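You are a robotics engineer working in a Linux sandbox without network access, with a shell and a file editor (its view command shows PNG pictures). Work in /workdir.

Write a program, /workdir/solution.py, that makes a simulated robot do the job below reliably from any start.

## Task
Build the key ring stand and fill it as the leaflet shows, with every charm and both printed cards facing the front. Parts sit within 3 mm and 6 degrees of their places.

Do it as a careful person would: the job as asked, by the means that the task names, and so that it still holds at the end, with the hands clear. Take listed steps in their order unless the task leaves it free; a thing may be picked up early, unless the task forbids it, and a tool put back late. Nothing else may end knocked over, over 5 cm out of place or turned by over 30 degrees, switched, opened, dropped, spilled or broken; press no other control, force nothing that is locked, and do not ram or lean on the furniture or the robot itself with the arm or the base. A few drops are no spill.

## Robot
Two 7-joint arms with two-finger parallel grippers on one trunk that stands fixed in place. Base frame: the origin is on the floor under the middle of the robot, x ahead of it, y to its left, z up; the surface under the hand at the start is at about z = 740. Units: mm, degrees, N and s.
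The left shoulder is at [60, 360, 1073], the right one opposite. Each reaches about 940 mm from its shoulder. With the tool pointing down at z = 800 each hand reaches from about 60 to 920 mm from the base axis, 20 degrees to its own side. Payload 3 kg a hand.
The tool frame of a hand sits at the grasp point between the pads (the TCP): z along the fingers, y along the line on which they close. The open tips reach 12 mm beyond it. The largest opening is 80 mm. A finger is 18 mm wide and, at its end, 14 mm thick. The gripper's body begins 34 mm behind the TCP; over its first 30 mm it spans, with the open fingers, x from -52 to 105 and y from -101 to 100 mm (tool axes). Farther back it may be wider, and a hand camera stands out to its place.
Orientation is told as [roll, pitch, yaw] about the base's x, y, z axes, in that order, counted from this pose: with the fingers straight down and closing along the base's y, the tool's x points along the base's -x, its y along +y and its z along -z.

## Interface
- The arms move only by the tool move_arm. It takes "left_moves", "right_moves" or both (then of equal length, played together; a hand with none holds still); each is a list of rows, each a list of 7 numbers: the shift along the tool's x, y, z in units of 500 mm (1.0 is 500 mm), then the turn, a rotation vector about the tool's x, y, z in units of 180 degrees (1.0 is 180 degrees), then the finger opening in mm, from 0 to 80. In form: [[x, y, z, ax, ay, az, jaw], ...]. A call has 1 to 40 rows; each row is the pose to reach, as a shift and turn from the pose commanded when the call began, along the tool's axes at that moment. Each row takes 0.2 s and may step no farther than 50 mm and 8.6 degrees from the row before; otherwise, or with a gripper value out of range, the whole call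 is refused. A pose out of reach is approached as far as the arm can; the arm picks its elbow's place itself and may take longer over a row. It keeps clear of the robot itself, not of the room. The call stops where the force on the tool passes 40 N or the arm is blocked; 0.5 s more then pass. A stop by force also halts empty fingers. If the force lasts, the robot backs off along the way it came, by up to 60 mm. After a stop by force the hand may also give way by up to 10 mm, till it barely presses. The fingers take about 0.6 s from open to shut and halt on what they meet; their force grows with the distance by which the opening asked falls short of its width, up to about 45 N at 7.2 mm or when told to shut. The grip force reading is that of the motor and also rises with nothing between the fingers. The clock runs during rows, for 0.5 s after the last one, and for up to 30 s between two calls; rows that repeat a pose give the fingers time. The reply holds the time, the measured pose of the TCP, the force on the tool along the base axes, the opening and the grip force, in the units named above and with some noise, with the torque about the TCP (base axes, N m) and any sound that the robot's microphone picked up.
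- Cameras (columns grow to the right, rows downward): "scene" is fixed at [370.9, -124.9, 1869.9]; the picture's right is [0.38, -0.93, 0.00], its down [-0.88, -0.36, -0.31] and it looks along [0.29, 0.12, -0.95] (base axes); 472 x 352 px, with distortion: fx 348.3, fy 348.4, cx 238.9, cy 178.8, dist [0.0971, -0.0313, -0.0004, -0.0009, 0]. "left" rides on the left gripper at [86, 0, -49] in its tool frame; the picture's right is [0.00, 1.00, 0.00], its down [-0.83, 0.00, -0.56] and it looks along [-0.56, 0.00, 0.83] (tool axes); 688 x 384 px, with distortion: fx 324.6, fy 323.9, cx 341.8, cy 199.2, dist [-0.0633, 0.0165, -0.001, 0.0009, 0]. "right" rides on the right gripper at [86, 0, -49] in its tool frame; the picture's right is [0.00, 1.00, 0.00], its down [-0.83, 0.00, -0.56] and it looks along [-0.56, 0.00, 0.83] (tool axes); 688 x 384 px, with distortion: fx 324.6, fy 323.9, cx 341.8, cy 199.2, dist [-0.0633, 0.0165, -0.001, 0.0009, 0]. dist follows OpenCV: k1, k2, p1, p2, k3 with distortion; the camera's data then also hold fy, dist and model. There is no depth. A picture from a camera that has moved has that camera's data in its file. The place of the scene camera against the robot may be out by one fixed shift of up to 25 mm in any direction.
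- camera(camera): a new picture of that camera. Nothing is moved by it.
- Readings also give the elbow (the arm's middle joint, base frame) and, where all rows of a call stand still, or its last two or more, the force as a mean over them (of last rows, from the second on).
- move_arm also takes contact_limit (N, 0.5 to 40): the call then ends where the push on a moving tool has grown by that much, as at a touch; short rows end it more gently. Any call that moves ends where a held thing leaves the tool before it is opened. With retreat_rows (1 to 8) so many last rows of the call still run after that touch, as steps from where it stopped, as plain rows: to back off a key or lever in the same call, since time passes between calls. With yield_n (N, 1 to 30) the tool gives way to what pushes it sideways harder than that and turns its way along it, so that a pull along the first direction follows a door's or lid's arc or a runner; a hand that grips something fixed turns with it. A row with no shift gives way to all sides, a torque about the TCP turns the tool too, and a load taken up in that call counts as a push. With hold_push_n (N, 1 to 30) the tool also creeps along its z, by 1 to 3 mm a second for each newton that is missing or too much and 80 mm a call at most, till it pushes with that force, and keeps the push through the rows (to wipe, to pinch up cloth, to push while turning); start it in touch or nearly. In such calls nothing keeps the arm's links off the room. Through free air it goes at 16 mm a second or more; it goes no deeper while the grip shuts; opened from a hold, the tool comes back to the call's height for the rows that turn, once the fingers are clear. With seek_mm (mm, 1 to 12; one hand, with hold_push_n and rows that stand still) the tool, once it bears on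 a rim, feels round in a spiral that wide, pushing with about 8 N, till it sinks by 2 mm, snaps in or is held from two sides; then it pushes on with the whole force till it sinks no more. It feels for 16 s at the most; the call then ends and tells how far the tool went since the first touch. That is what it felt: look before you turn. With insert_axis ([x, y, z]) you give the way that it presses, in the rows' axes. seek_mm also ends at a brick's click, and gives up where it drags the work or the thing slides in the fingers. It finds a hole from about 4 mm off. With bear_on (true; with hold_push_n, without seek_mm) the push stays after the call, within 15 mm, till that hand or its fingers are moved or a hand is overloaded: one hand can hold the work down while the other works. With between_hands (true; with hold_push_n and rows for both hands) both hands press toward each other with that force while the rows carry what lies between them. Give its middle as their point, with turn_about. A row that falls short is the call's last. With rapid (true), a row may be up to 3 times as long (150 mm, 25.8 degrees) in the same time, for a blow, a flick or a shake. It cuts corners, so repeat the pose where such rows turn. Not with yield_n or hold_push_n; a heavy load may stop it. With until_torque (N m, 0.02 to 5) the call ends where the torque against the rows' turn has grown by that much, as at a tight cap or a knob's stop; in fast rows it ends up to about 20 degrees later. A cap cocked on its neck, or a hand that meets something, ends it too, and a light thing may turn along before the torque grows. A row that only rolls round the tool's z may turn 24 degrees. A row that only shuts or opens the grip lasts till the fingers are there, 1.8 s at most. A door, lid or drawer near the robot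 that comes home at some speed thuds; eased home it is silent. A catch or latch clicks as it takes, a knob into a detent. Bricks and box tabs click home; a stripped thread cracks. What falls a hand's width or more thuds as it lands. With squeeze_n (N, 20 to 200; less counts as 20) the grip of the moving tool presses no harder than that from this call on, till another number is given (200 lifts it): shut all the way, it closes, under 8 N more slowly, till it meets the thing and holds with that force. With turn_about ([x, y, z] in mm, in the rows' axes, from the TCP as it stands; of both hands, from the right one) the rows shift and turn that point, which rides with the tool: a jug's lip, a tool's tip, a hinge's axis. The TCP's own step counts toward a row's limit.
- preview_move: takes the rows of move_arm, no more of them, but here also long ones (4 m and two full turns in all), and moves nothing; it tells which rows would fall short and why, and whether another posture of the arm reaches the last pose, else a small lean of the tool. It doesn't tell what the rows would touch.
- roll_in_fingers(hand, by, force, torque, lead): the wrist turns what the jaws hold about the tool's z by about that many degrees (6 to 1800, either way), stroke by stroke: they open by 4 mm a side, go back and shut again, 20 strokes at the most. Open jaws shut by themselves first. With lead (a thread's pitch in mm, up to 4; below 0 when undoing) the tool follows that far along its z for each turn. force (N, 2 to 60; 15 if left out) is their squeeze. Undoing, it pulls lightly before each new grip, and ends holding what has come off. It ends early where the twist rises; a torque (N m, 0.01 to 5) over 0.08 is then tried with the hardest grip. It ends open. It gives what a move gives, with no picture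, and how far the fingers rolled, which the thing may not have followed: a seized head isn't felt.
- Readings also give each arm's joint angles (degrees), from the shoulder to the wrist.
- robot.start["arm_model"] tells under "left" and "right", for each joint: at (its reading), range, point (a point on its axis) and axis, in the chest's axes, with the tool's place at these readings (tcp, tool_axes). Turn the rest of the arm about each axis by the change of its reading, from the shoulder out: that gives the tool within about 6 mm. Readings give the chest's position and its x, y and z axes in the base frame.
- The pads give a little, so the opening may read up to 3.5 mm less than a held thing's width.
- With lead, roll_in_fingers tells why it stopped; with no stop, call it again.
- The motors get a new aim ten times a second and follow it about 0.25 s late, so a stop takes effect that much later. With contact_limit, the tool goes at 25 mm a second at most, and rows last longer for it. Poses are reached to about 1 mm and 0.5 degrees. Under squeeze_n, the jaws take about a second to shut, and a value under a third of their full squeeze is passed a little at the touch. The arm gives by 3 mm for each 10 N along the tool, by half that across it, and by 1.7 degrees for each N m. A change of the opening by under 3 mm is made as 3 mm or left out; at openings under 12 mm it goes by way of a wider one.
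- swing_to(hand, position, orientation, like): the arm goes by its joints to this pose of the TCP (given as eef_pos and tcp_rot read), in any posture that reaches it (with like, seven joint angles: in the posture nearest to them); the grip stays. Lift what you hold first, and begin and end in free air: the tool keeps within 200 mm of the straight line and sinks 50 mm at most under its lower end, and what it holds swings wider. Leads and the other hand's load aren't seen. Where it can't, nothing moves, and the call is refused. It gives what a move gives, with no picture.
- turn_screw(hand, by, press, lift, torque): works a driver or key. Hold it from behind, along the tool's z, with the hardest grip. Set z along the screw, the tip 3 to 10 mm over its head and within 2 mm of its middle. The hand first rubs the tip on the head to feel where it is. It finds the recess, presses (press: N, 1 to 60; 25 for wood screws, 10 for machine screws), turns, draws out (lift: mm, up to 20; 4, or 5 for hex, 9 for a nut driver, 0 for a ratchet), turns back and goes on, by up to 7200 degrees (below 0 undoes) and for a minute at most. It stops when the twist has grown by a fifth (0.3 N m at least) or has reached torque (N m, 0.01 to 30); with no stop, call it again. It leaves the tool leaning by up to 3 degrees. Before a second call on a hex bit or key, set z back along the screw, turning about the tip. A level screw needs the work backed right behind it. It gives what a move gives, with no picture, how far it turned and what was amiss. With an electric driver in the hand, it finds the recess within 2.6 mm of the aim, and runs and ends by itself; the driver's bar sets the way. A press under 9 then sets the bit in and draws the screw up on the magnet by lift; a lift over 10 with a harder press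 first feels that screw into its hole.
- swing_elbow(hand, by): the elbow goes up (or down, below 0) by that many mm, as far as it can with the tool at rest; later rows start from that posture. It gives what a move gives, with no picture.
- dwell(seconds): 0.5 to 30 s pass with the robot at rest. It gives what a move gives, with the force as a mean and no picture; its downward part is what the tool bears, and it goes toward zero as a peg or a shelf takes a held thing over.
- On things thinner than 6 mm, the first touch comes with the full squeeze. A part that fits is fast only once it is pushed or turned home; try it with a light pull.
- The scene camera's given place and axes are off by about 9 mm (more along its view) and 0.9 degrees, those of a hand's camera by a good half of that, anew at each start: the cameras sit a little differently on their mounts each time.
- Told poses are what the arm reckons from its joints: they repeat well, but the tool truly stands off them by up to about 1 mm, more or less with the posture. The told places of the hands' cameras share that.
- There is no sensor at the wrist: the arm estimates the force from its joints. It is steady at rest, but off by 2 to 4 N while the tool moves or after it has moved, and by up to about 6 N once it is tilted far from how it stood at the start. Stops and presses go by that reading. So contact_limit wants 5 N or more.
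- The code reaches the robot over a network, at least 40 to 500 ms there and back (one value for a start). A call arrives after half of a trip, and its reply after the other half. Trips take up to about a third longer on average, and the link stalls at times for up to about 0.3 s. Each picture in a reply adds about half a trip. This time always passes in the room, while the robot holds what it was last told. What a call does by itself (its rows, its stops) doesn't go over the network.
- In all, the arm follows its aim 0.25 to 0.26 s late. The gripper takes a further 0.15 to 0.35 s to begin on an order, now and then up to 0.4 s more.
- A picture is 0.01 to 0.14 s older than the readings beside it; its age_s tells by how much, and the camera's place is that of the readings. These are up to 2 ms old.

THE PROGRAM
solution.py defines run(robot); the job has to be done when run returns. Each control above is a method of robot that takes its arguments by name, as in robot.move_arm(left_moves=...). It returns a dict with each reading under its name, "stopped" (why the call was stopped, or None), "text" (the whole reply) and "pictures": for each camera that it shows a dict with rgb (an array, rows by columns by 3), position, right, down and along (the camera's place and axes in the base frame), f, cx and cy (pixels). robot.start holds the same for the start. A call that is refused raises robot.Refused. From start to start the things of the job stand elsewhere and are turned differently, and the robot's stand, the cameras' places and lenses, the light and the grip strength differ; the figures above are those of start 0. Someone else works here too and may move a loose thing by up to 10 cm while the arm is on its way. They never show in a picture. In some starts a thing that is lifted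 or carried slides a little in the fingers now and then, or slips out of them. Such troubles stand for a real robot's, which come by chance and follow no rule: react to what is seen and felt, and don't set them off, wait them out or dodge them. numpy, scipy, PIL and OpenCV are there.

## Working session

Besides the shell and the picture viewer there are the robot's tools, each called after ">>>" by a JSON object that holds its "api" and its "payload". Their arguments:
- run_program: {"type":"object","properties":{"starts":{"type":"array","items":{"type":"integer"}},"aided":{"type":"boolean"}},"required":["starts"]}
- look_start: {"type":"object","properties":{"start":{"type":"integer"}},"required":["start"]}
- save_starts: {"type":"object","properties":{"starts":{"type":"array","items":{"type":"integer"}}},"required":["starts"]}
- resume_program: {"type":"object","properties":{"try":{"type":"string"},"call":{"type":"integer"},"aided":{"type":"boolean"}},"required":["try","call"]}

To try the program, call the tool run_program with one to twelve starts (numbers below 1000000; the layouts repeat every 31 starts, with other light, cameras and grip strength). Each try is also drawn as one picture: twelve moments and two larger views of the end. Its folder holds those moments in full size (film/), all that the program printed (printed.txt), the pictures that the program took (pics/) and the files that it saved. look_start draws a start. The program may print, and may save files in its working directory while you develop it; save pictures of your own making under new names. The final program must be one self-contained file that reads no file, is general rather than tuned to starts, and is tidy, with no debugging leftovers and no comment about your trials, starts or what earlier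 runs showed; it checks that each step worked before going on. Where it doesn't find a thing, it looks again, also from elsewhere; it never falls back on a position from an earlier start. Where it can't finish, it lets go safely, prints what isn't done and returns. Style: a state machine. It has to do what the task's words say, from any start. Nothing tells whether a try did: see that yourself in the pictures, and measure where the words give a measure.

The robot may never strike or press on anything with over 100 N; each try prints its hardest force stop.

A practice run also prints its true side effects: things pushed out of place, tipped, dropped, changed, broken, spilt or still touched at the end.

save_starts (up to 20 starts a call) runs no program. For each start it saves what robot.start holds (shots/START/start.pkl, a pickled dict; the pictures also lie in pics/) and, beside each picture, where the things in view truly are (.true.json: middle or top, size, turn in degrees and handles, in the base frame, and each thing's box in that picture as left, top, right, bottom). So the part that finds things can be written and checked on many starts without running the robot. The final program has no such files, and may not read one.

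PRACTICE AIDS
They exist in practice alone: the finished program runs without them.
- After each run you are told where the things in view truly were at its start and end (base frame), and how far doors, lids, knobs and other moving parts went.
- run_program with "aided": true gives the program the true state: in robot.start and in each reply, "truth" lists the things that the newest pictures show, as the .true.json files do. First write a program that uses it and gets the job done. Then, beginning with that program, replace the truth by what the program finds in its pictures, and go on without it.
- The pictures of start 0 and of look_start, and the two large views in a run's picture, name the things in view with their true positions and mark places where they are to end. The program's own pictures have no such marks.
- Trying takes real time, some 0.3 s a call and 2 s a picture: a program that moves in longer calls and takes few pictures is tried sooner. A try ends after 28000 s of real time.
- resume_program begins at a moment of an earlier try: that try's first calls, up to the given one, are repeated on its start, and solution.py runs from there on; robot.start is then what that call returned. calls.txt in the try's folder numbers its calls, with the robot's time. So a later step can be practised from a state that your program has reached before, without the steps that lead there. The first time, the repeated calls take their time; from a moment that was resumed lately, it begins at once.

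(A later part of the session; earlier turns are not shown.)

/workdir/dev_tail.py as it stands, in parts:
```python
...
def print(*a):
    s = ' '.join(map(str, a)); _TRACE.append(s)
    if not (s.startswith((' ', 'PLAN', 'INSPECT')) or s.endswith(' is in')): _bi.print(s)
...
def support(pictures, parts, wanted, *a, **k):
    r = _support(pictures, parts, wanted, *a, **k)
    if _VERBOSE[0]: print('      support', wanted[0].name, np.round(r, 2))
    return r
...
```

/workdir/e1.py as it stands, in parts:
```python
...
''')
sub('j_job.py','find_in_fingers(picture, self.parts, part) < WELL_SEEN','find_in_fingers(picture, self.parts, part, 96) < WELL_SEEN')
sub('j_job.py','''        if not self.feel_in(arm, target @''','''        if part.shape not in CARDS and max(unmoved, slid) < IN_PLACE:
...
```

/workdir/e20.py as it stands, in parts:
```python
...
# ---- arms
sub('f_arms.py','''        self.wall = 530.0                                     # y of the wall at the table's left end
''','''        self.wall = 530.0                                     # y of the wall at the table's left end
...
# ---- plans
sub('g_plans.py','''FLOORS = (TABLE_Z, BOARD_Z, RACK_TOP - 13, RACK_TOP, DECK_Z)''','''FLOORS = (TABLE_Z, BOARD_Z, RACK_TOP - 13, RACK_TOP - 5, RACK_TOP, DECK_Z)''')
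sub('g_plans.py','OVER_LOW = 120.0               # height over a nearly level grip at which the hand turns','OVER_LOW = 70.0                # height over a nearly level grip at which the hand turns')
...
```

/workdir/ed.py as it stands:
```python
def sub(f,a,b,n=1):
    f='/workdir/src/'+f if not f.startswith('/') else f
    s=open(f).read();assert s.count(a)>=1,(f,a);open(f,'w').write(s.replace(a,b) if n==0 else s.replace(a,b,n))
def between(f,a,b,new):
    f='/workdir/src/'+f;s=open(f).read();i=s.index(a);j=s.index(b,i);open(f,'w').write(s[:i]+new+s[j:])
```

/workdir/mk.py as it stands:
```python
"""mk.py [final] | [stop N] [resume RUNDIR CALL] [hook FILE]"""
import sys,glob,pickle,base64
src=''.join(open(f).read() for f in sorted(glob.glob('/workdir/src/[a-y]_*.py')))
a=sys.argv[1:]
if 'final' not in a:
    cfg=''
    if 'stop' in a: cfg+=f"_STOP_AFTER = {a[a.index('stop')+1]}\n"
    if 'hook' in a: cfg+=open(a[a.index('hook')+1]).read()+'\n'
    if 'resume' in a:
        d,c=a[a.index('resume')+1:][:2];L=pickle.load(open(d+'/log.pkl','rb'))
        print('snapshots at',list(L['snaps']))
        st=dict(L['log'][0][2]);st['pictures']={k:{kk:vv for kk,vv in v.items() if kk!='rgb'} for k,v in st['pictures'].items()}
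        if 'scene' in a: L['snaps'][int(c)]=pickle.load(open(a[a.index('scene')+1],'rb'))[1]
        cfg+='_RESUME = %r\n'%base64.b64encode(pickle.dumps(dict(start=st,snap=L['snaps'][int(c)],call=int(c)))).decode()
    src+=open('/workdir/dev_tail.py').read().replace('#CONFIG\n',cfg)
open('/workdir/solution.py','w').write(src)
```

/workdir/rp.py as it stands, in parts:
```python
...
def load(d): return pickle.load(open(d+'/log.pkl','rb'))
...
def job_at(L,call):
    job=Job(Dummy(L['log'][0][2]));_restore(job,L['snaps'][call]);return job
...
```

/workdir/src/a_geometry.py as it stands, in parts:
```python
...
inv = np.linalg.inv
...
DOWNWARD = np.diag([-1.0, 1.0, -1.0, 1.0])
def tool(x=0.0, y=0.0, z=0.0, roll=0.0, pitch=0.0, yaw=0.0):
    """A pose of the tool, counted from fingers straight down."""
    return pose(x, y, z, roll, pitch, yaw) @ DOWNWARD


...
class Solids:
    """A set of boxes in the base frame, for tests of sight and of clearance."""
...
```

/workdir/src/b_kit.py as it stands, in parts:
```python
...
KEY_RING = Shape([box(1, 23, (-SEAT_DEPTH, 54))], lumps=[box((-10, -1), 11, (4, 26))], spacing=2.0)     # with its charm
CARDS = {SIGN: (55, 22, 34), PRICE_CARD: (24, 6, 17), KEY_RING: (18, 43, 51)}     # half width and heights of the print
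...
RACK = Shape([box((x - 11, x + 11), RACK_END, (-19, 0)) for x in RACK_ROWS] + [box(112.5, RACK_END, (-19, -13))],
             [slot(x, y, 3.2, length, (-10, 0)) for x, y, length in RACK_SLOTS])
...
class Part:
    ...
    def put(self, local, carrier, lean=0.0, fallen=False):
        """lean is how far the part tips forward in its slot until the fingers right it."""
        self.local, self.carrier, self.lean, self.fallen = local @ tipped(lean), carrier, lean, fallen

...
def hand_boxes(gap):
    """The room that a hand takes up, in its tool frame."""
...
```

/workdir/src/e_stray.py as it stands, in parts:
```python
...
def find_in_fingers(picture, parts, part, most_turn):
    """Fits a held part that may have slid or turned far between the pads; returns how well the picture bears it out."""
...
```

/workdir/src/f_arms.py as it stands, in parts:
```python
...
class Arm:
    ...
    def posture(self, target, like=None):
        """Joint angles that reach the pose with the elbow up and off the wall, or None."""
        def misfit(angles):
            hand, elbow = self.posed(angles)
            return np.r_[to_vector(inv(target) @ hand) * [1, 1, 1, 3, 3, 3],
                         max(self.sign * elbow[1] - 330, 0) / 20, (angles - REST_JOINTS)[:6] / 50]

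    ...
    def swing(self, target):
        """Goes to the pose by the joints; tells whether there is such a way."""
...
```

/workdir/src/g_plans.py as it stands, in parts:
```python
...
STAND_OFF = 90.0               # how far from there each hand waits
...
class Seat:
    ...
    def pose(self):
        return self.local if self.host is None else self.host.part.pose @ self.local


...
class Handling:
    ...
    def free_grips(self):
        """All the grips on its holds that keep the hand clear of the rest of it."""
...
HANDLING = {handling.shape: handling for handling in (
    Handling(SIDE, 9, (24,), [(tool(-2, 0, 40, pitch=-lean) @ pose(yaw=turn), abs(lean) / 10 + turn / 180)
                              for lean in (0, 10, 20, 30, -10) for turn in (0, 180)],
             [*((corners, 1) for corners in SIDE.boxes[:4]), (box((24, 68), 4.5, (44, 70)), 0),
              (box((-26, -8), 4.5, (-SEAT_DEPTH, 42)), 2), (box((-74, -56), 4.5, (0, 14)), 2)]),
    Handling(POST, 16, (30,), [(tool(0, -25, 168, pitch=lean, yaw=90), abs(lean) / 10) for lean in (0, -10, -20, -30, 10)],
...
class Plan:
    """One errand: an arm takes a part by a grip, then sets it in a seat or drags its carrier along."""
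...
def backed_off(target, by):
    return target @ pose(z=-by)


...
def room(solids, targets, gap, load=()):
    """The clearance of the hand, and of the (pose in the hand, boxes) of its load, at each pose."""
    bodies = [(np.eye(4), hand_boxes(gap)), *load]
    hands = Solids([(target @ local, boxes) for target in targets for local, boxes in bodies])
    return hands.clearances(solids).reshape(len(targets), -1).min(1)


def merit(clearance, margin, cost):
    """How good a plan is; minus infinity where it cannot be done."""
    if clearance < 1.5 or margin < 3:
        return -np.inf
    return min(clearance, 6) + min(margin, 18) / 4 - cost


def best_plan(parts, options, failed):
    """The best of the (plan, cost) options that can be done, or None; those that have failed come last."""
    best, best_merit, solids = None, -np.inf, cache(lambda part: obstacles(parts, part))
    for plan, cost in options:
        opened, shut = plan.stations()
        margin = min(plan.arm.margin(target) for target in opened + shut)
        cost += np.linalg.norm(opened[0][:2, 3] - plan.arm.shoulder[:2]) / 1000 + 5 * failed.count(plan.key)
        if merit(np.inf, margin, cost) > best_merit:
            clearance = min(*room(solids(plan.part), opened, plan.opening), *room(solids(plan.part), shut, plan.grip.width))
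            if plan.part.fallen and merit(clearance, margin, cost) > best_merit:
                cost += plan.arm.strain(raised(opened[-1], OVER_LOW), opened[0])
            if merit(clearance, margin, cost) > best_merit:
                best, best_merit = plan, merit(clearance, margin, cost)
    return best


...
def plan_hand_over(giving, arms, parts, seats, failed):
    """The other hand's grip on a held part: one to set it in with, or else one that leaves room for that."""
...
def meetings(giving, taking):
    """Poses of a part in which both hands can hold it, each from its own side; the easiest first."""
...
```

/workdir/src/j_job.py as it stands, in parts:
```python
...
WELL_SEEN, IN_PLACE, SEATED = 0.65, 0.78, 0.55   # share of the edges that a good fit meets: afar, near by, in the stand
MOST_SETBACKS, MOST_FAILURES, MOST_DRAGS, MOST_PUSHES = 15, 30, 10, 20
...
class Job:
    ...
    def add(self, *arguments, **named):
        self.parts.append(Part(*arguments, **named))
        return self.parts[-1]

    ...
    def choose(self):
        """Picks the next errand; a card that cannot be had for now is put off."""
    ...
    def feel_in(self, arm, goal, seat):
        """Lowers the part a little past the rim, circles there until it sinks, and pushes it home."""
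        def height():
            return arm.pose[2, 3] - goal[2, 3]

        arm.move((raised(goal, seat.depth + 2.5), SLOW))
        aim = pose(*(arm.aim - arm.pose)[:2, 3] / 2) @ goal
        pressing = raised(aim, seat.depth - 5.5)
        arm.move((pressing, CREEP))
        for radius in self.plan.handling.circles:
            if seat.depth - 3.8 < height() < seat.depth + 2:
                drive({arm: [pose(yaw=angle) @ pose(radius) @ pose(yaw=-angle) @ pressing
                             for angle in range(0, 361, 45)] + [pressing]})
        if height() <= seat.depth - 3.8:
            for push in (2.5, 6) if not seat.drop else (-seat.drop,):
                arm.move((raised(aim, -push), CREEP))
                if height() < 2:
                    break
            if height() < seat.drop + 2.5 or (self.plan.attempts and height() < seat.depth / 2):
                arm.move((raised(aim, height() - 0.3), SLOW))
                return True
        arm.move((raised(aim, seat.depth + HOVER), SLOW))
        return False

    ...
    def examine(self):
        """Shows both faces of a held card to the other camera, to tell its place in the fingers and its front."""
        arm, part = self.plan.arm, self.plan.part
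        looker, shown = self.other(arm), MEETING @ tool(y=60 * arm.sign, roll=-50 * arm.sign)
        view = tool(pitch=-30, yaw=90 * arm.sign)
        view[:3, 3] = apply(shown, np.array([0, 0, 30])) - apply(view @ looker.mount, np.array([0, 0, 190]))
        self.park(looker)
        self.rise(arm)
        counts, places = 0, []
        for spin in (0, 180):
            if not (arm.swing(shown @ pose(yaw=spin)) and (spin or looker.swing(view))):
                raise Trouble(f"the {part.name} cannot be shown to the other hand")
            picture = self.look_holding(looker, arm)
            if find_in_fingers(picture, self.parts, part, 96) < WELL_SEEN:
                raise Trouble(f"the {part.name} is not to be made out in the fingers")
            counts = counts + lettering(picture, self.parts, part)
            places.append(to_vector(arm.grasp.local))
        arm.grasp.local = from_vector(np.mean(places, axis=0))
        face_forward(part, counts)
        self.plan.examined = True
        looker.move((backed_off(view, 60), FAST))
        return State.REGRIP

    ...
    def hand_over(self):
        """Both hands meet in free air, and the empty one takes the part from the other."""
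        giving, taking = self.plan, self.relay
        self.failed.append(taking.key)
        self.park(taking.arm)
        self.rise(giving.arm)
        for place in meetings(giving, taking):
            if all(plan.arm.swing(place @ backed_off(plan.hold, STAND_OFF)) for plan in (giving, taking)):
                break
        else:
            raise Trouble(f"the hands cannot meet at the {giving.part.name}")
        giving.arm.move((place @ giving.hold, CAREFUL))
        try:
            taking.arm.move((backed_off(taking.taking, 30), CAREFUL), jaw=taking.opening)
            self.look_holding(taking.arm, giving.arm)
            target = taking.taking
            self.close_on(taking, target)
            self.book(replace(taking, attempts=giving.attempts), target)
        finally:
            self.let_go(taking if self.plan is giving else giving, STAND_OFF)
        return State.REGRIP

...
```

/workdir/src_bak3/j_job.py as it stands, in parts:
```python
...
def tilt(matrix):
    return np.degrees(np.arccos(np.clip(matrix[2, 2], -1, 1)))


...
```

View /workdir/v/p.png

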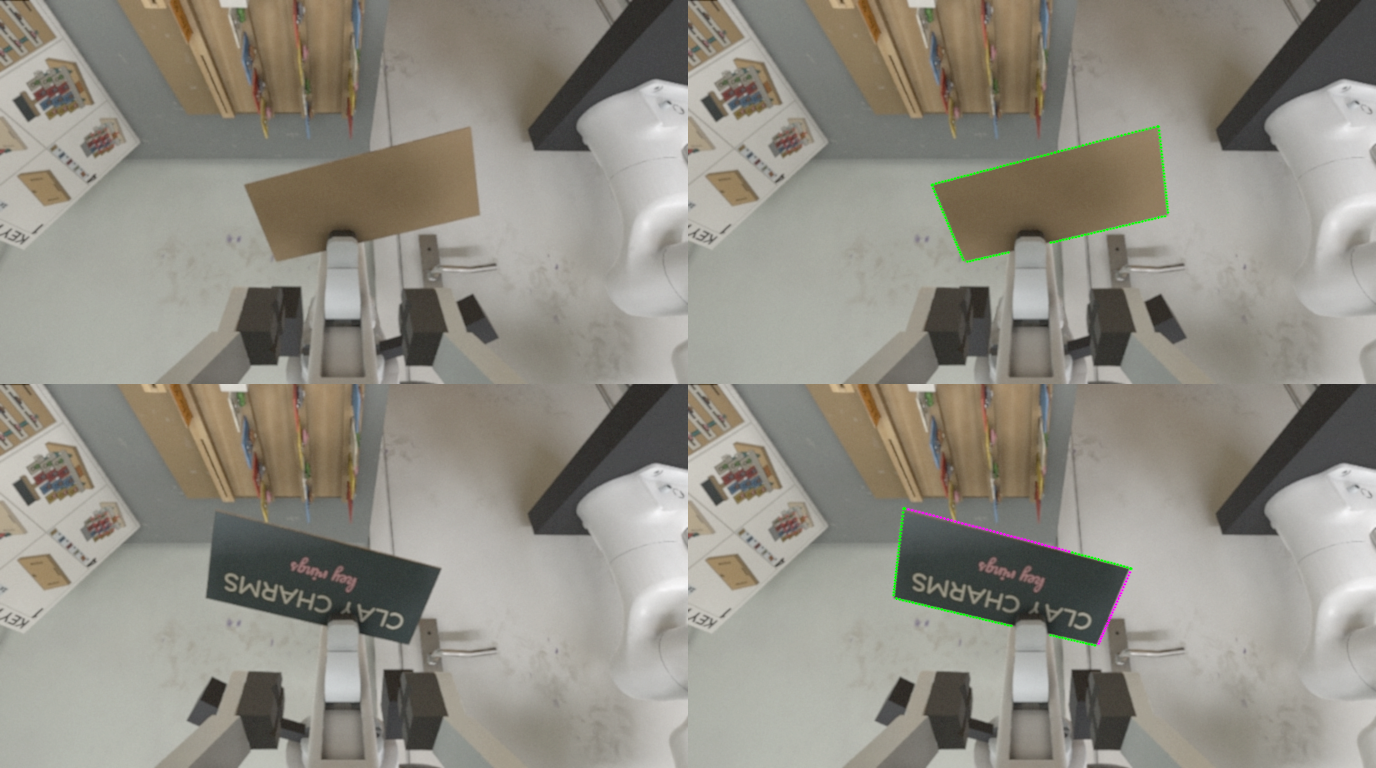

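```bash
cd /workdir && cat > e2.py <<'EOF'
from ed import *
sub('j_job.py','''            if find_in_fingers(picture, self.parts, part, 96) < WELL_SEEN:
''','''            find_in_fingers(picture, self.parts, part, 96)
            if support([picture], self.parts, [part], play=1.0) < WELL_SEEN:
''')
sub('j_job.py','''            if all(plan.arm.swing(place @ backed_off(plan.hold, STAND_OFF)) for plan in (giving, taking)):
                break
''','''            aside = pose(y=STAND_OFF * giving.arm.sign) @ place @ giving.hold
            if giving.arm.swing(aside) and taking.arm.swing(place @ backed_off(taking.hold, STAND_OFF)):
                break
''')
sub('g_plans.py','''            if plan.part.fallen and merit(clearance, margin, cost) > best_merit:''','''            if plan.part.fallen and tilt(opened[0] @ DOWNWARD) > 20 and merit(clearance, margin, cost) > best_merit:''')
sub('f_arms.py','max(self.sign * elbow[1] - 330, 0) / 20','max(self.sign * elbow[1] - max(330, -target[1, 3]), 0) / 20')
EOF
python e2.py; cat > t66.py <<'EOF'
# clearances of the waiting poses in hand-overs
from rp import *
L=load('runs/043_start156');rng=np.random.default_rng(0)
sn=sorted(L['snaps']);seen=set()
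for c in sn:
    job=job_at(L,c)
    try: job.choose()
    except Exception as e: continue
    if not job.plan or job.plan.drag or not job.plan.seat: continue
    part=job.plan.part
    if part.shape in seen: continue
    seen.add(part.shape);H=HANDLING[part.shape];res=[]
    due=[s for s in job.due() if s.wants==part.name]
    for k in range(24):
        grip=H.free_grips[rng.integers(len(H.free_grips))];arm=job.arms[k%2]
        part.put(inv(grip.pose),arm.grasp);arm.pose=tool(620,100*arm.sign,1100)
        giving=Plan(arm,part,grip,grip.width+12)
        taking=plan_hand_over(giving,job.arms,job.parts,due,[])
        if not taking: res.append(None);continue
        place=next(meetings(giving,taking),None)
        if place is None: res.append('nomeet');continue
        wait=Solids([(place@backed_off(taking.hold,STAND_OFF),hand_boxes(14))])
        load_=[(inv(giving.hold),part.shape.bulk)];g=place@giving.hold
        old=room(wait,[backed_off(g,b) for b in range(0,91,10)],grip.width,load_)
        new=room(wait,[pose(y=b*arm.sign)@g for b in range(0,91,10)],grip.width,load_)
        ok=arm.posture(pose(y=90*arm.sign)@g) is not None
        res.append((round(old[-1]),round(old.min()),round(new[-1]),round(new.min()),int(ok)))
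    print(part.name,res)
EOF
time python t66.py
```

```text
side [(140, 51, 141, 51, 1), (153, 63, 153, 63, 1), (135, 48, 138, 48, 1), (13, 9, 53, 31, 1), (145, 55, 145, 55, 1), (123, 35, 125, 35, 1), (96, 27, 105, 27, 1), (131, 41, 131, 41, 1), (133, 44, 134, 44, 1), (135, 51, 141, 51, 1), (4, 4, 64, 28, 1), (118, 43, 133, 43, 1), (131, 46, 136, 46, 1), (142, 57, 147, 57, 1), (80, 27, 102, 31, 1), (53, 28, 82, 34, 1), (151, 61, 151, 61, 1), (133, 43, 133, 43, 1), (126, 39, 129, 39, 1), (140, 55, 145, 55, 1), (124, 39, 129, 39, 1), (136, 51, 141, 51, 1), (23, 23, 66, 44, 1), (125, 35, 125, 35, 1)]
post [(27, 25, 78, 28, 1), (92, 33, 106, 26, 1), (112, 26, 116, 26, 1), (91, 31, 91, 31, 1), (50, 25, 78, 26, 0), (27, 26, 31, 31, 1), (63, 25, 80, 26, 1), (97, 43, 98, 43, 1), (154, 67, 157, 67, 1), (90, 29, 107, 31, 1), (76, 26, 116, 26, 1), (19, 19, 31, 25, 1), (139, 57, 147, 57, 1), (47, 25, 28, 26, 1), (103, 42, 132, 42, 1), (164, 76, 166, 76, 1), (141, 52, 142, 52, 1), (84, 37, 84, 37, 1), (48, 27, 102, 25, 1), (78, 29, 79, 29, 1), (87, 29, 119, 29, 1), (29, 25, 41, 26, 1), (132, 53, 143, 53, 1), (51, 25, 58, 26, 1)]
rail [(28, 26, 30, 27, 1), (28, 26, 29, 25, 1), (46, 25, 71, 25, 1), (-6, -6, 37, 19, 1), (149, 69, 159, 69, 1), (52, 25, 81, 31, 1), (31, 28, 55, 25, 1), (47, 25, 78, 26, 0), (-6, -6, 48, 28, 1), (31, 26, 52, 30, 1), (32, 25, 30, 25, 1), (37, 27, 25, 25, 1), (45, 25, 43, 25, 0), (30, 29, 51, 29, 1), (26, 25, 28, 28, 1), (-6, -6, 38, 32, 1), (31, 25, 49, 25, 1), (142, 53, 143, 53, 1), (43, 26, 76, 26, 1), (43, 25, 66, 26, 1), (48, 27, 75, 26, 1), (35, 26, 62, 28, 1), (158, 68, 158, 68, 1), (-6, -6, 56, 28, 1)]
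sign [(132, 44, 134, 44, 1), (41, 25, 72, 27, 1), (153, 63, 153, 63, 1), (148, 63, 153, 63, 1), (84, 29, 98, 28, 1), (129, 46, 136, 46, 1), (52, 26, 83, 27, 1), (128, 46, 136, 46, 1), (24, 14, 75, 37, 1), (103, 31, 111, 31, 1), (155, 66, 156, 66, 1), (139, 57, 147, 57, 1), (153, 63, 153, 63, 1), (127, 44, 134, 44, 1), (65, 28, 78, 31, 1), (134, 55, 145, 55, 1), (169, 79, 169, 79, 1), (131, 58, 148, 58, 1), (155, 65, 155, 65, 1), (149, 64, 154, 64, 1), (156, 67, 157, 67, 1), (136, 48, 138, 48, 1), (155, 65, 155, 65, 1), (152, 69, 159, 69, 1)]
price card [(101, 45, 115, 45, 1), (129, 49, 139, 49, 1), (148, 63, 153, 63, 1), (153, 65, 155, 65, 1), (150, 66, 156, 66, 1), (161, 71, 161, 71, 1), (168, 79, 169, 79, 1), (164, 74, 164, 74, 1), (162, 72, 162, 72, 1), (154, 69, 159, 69, 1), (129, 50, 140, 50, 1), (132, 56, 146, 56, 1), (157, 70, 160, 70, 1), (158, 70, 160, 70, 1), (126, 47, 137, 47, 1), (159, 74, 164, 74, 1), (164, 74, 164, 74, 1), (131, 53, 143, 53, 1), (144, 60, 150, 60, 1), (162, 72, 162, 72, 1), (164, 76, 166, 76, 1), (165, 75, 165, 75, 1), (168, 78, 168, 78, 1), (121, 46, 136, 46, 1)]
white [(119, 47, 137, 47, 1), (165, 75, 165, 75, 1), (113, 48, 135, 48, 1), (113, 46, 136, 46, 1), (131, 53, 143, 53, 1), (83, 29, 112, 32, 1), (79, 30, 110, 30, 1), (107, 44, 128, 44, 1), (143, 60, 150, 60, 1), (141, 58, 148, 58, 1), (144, 61, 151, 61, 1), (130, 53, 143, 53, 1), (156, 71, 161, 71, 1), (113, 46, 136, 46, 1), (164, 75, 165, 75, 1), (130, 53, 143, 53, 1), (74, 26, 102, 26, 1), (160, 71, 161, 71, 1), (84, 29, 118, 29, 1), (82, 29, 112, 32, 1), (133, 52, 142, 52, 1), (115, 45, 135, 45, 1), (164, 75, 165, 75, 1), (55, 28, 110, 32, 1)]
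real	2m10.202s
user	2m9.938s
sys	0m0.377s
```

```bash
cd /workdir && for s in 155 161; do f=runs/043_start$s/trace.txt; for n in $(grep -n "does not go in" $f | cut -d: -f1); do sed -n $((n-9)),$((n))p $f | sed 's/  */ /g' | cut -c1-130; sed -n $n,$((n+120))p $f | grep -m1 PLAN; echo; done; done
```

```text
 fit grasp [-0.02 0.04 0.02 -0.03 -0.01 -0. ]
 support white 0.74
 fit grasp [-0.58 0.05 0.48 -0.04 -0.39 0. ]
 support white 0.8
 #395 733s move l n4 [ 710.5 -104.1 931. ] e [-0.4 0.1 -0.1 0. 0. 0.1] F [ 0.7 -0.6 -1.6] gap 1.0 40.3 
 #396 735s move l n5 [ 711.3 -104.3 922.8] e [ 0.2 -0.1 -0.3 0. 0. -0. ] F [ 0.8 0. -1.2] gap 1.0 40.2 
 #397 737s move l n5 [ 711.4 -104.4 920. ] e [ 0.3 -0.2 5.9 0.1 -0.2 0.1] F [ 0.6 -0.9 8.3] gap 1.0 40.0 
 #398 738s move l n3 [ 711.3 -104.9 919.2] e [ 0.2 -0.7 8.6 0.2 -0.4 0.1] F [ 0.5 -1.8 11.8] gap 1.1 39.8 
 #399 740s move l n6 [ 711.2 -104.8 943.8] e [ 0.1 -0.6 -0.8 -0.1 0. -0. ] F [ 0.7 -0.5 -3.7] gap 1.0 39.9 
set_in: the white key ring in row 3 does not go in
PLAN @410 left white -> white key ring in row 2 [ -0. -11.  54.] [-0.    0.01 -1.  ] 2

 fit grasp [-0. 0.03 0.03 -0.04 -0.01 0.01]
 support white 0.73
 fit grasp [-0.32 0.06 1.1 -0.04 -0.51 0.01]
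 support white 0.75
 #454 854s move l n3 [ 662.3 -104.5 903.1] e [ 0.6 0.2 -0.6 -0.2 0.1 -0.2] F [ 1.1 0. -2. ] gap 1.0 40.0 
 #455 855s move l n5 [ 661.8 -104.5 895. ] e [ 0.4 0.3 -0.7 -0.2 0.1 -0.2] F [ 1.1 -0.2 -2.5] gap 1.0 40.4 
 #456 857s move l n5 [ 661.9 -104.8 892.7] e [ 0.5 -0. 6. 0.1 -0.1 -0.3] F [-0.2 -0.5 8.6] gap 1.0 40.4 
 #457 859s move l n3 [ 662.4 -105.7 892.4] e [ 1. -0.9 9.2 -0. -0.2 -0.3] F [-0.5 0.3 13.2] gap 1.1 40.2 
 #458 861s move l n6 [ 661.4 -104.4 916.7] e [-0. 0.4 -0.5 -0.2 0.1 -0.2] F [-0.4 -1. -1.7] gap 1.0 39.8 
set_in: the white key ring in row 2 does not go in
PLAN @469 left white -> white key ring in row 2 [ -0. -11.  56.] [-0.    0.01 -1.  ] 2

 support yellow 0.64
 #582 1113s move l n3 [711.6 89. 931.2] e [-0.5 -0.1 0.4 0.1 0. -0.1] F [-1.3 0. 1.7] gap 1.0 40.3 
 #583 1115s move l n5 [712.3 89.7 927.1] e [-0. 0.5 4.3 0.3 -0.1 -0. ] F [-0.7 0.6 6.7] gap 1.0 39.8 
 #584 1118s move l n10 [712.8 89.1 926.9] e [ 0.5 -0.1 4.1 0.1 -0.1 -0. ] F [-0.1 -0.3 4.7] gap 1.0 39.9 
 #585 1121s move l n10 [713. 88.6 926.9] e [ 0.7 -0.6 4.1 0.1 -0.1 -0. ] F [-0.1 1.3 5.1] gap 1.0 40.3 
 #586 1124s move l n10 [712.9 89. 922.7] e [ 0.6 -0.2 -0.1 -0.2 0. -0.1] F [-1.1 -0.9 -2. ] gap 1.0 39.6 
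 #587 1125s move l n5 [713.3 88.4 921.8] e [ 1. -0.8 8. -0.6 -0.3 -0.1] F [-1.3 1.3 8.4] gap 1.1 39.8 
 #588 1127s move l n3 [713.7 89. 920.6] e [ 1.4 -0.2 10.3 -0.6 -0.4 -0.1] F [-2. 1.8 12.8] gap 1.1 39.7 
 #589 1129s move l n6 [711.9 89. 943.9] e [-0.4 -0.2 -0.4 0. 0. -0.1] F [ 1. 0.1 -3.4] gap 1.0 40.2 
set_in: the yellow key ring in row 3 does not go in
PLAN @600 left yellow -> yellow key ring in row 3 [-0. 12. 56.] [ 0.   -0.01 -1.  ] 2

 fit grasp [ 0.27 -0.04 0.37 -0.01 -0.04 0.02]
 support red 0.73
 fit grasp [ 0.69 0.03 4.72 0.05 -0.67 0.04]
 support red 0.79
 #274 453s move l n3 [616.5 -35.2 874.5] e [ 0.2 0.1 -0.5 0. 0.3 -0.2] F [-0.9 -0.7 1.4] gap 1.2 33.6 
 #275 454s move l n5 [616.4 -35. 866.7] e [ 0.2 0.3 -0.3 0. 0.3 -0.2] F [-1.1 -0.7 1.8] gap 1.2 33.1 
 #276 456s move l n5 [617.6 -35.6 866.4] e [ 1.4 -0.3 8.4 0.1 -0. -0.2] F [-2.1 -0.5 14.8] gap 1.2 32.7 
 #277 457s move l n3 [618.4 -35.8 866.1] e [ 2.2 -0.5 11.6 0. -0.2 -0.2] F [-2.5 0.7 21.6] gap 1.2 32.9 
 #278 459s move l n6 [616. -35. 888.] e [-0.2 0.3 -0.5 0. 0.3 -0.2] F [-0.2 -0.8 -0.6] gap 1.2 32.8 
set_in: the red key ring in row 1 does not go in
PLAN @289 left red -> red key ring in row 1 [-0. -1. 57.] [-0.  0. -1.] 2

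 fit grasp [ 0.44 -0. 0.83 0.01 1.07 0.02]
 support yellow 0.84
 #576 945s move l n3 [670. 88.2 903. ] e [ 0.4 0. 0.3 -0.1 0.2 0.2] F [-0.1 -0.4 3.1] gap 1.2 33.1 
 #577 946s move l n5 [670.5 88.7 899.3] e [ 1.1 0.5 4.6 0.4 -0.2 -0.2] F [-1.1 1.1 10. ] gap 1.2 33.5 
 #578 949s move l n10 [670.9 88.6 899.2] e [ 1.5 0.4 4.5 0.4 -0.2 -0.2] F [-1.5 1.8 10.6] gap 1.2 32.7 
 #579 952s move l n10 [669.3 87.3 895.3] e [-0.1 -0.9 0.6 -0.3 0. -0.2] F [-0.3 -2.7 4.5] gap 1.2 33.2 
 #580 953s move l n5 [670.9 88.3 893.3] e [ 1.5 0.1 7.6 -0.7 -0.1 -0.2] F [-1.7 1.5 16.4] gap 1.2 32.7 
 #581 954s move l n3 [670.7 88.9 892.4] e [ 1.3 0.7 10.2 -0.7 -0.2 -0.2] F [-1.5 3. 20.1] gap 1.2 32.5 
 #582 956s move l n6 [669.3 87.9 915.8] e [-0.1 -0.3 -0.4 -0. 0. -0.2] F [ 0.6 0.4 -0.6] gap 1.2 33.3 
set_in: the yellow key ring in row 2 does not go in
PLAN @593 left yellow -> yellow key ring in row 2 [-0. 12. 55.] [ 0.   -0.02 -1.  ] 2
```

```bash
cd /workdir && cat > e3.py <<'EOF'
from ed import *
sub('j_job.py','''            if height() < seat.drop + 2.5 or (self.plan.attempts and height() < seat.depth / 2):
''','''            may_have_slid = self.plan.attempts or self.plan.part.shape in CARDS
            if height() < seat.drop + 2.5 or (may_have_slid and height() < seat.depth / 2):
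''')
EOF
python e3.py; for f in runs/0[1-4]*/trace.txt; do if ! grep -q DROPPED $f; then grep -n "^[a-z_]*: stopped.*left the tool" $f | while IFS=: read n rest; do p=$(head -$n $f | grep "^PLAN" | tail -1 | cut -c6-42); m=$(sed -n $((n-1))p $f | sed 's/  */ /g' | cut -c1-50); fo=$(tail -n +$n $f | grep -m1 "FOUND\|not to be found" | cut -c1-90); echo "${f:5:12} $p | $(echo $rest | cut -c1-26) | $m | $fo"; done; fi; done | sed 's/  */ /g'
```

```text
023_start64/ @89 left rail -> rail 1 [ 0. 0. - | set_in: stopped in row 4 ( | #98 143s move l n11 [ 559. -226.2 858.6] e [ -82. | 
023_start68/ @142 left sign -> sign [ 0. 20. 42 | set_in: stopped in row 5 ( | #151 230s move l n16 [814.8 340.4 980.8] e [ 66.4 | 
023_start69/ @136 right rail -> rail 2 [ 0. -104 | set_in: stopped in row 4 ( | #143 261s move r n35 [ 628.3 -221.3 927.6] e [ -3 | 
023_start71/ @194 left blue -> blue key ring in ro | take: stopped in row 4 (le | #200 278s move l n4 [589.8 173.9 844.1] e [-0. -0 | 
023_start73/ @151 left sign -> sign [ 0. 20. 42 | set_in: stopped in row 8 ( | #160 289s move l n16 [ 804. 286.6 1029.4] e [ 60. | 
023_start73/ @217 left red -> red key ring in row | take: stopped in row 4 (le | #223 395s move l n4 [589.5 365.6 843.3] e [ 0.1 - | 
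023_start73/ @443 left yellow -> yellow key ring i | set_in: stopped in row 6 ( | #450 813s move l n13 [728.9 333.5 950. ] e [ 65.3 | 
023_start79/ @124 right rail -> rail 3 [ 0. -104 | take: stopped in row 4 (ri | #130 191s move r n4 [ 735.1 -430.6 789.2] e [ 0.1 | 
025_start1/t @82 right side -> left side [-2. 0. | set_in: stopped in row 5 ( | #89 130s move r n22 [ 793.3 -300. 972.7] e [ 90.2 | 
028_start105 @350 left white -> white key ring in | take: stopped in row 5 (le | #358 618s move l n5 [663.8 240.3 850.6] e [-0.2 0 | FOUND white seated [662. 252. 791.] x [ 1. -0. 0.06] z [-0.06 -0. 1. ]
028_start109 @72 right side -> left side [-2. 0. | set_in: stopped in row 3 ( | #79 138s move r n22 [ 792.6 -300.9 924.2] e [ 84. | FOUND side fallen [ 772. -306. 812.] x [ 0.96 0.03 -0.28] z [ 0.28 -0.11 0.95]
028_start109 @164 left sign -> sign [ 0. 10. 40.] | set_in: stopped in row 8 ( | #173 321s move l n16 [ 813.2 307.7 1030.8] e [ 21 | FOUND sign fallen [847. 345. 747.] x [-0.04 0.01 1. ] z [ 1. -0. 0.04]
028_start110 @235 left red -> red key ring in row | set_in: stopped in row 9 ( | #242 431s move l n14 [645. 136.1 906.5] e [-26.9 | FOUND red fallen [617. 210. 785.] x [0.9 0.02 0.44] z [-0.44 -0.01 0.9 ]
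041_start118 @587 left yellow -> yellow key ring i | set_in: stopped in row 7 ( | #594 1056s move l n13 [738.8 291.5 957.3] e [ 45. | FOUND yellow fallen [708. 465. 749.] x [-0.19 -0. -0.98] z [ 0.97 0.16 -0.19]
041_start140 @109 right rail -> rail 2 [ 0. -104 | take: stopped in row 5 (ri | #117 216s move r n5 [ 628. -256.5 793.5] e [ 0.3 | FOUND rail fallen [ 628. -359. 761.] x [-1. -0.08 -0. ] z [-0. 0. 1.]
043_start158 @149 right rail -> rail 3 [ 0. -104 | take: stopped in row 5 (ri | #155 259s move r n5 [ 678.4 -479.2 795.5] e [ 0.5 | FOUND rail fallen [ 678. -377. 761.] x [-1. -0.01 -0.02] z [-0.02 -0. 1. ]
043_start158 @384 left red -> red key ring in row | regrip: stopped (left hand | #409 787s swin l n0 [ 610.8 -46.2 1106.4] e [ -9. | FOUND red fallen [587. -32. 798.] x [-0.48 -0.01 0.88] z [ 0.72 -0.58 0.38]
043_start161 @90 right rail -> rail 1 [ 0. 0. -6. | take: stopped in row 5 (ri | #96 145s move r n5 [ 572.1 -324.4 795. ] e [ 0.4 | FOUND rail fallen [ 572. -325. 761.] x [-1. -0. 0.01] z [0.01 0. 1. ]
043_start161 @159 left sign -> sign [ 0. 20. 42.] | set_in: stopped in row 5 ( | #168 268s move l n16 [815. 339. 995.8] e [ 66.3 3 | FOUND sign seated [815. 319. 785.] x [ 1. -0. -0.] z [0. 0. 1.]
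043_start161 @198 left price card -> price card [ | set_in: stopped in row 4 ( | #205 334s move l n18 [814.6 184.6 932.2] e [235.8 | FOUND price card fallen [814. 185. 777.] x [-1. 0.01 -0.05] z [ 0.05 0.01 -1. ]
```

```bash
cd /workdir && sed -n '1,20p' h1.py > h2.py && cat >> h2.py <<'EOF'
_SEED=21;_ROWS=(2,9);MOST_SETBACKS=40;MOST_PUSHES=40;MOST_FAILURES=60
def _WHICH(rng):
    u={}
    def which(part,n):
        if part.shape not in CARDS or part.origin is None or part.origin.host is None: return False
        rack=part.origin.host.part.shape is RACK
        return u.setdefault((id(part),rack),rng.random())<(0.7 if part.shape is not KEY_RING else 0.33 if rack else 0.1)
    return which
EOF
sed -n 15,24p h2.py; python mk.py hook h2.py
```

```text
    def set_in():
        part = job.plan.part
        if part in dropped or not which(part, len(dropped)): return inner()
        dropped.append(part)
        _drop(job, R, int(rng.integers(*_ROWS)))
    job.set_in = set_in
_SEED=21;_ROWS=(2,9);MOST_SETBACKS=40;MOST_PUSHES=40;MOST_FAILURES=60
def _WHICH(rng):
    u={}
    def which(part,n):
```

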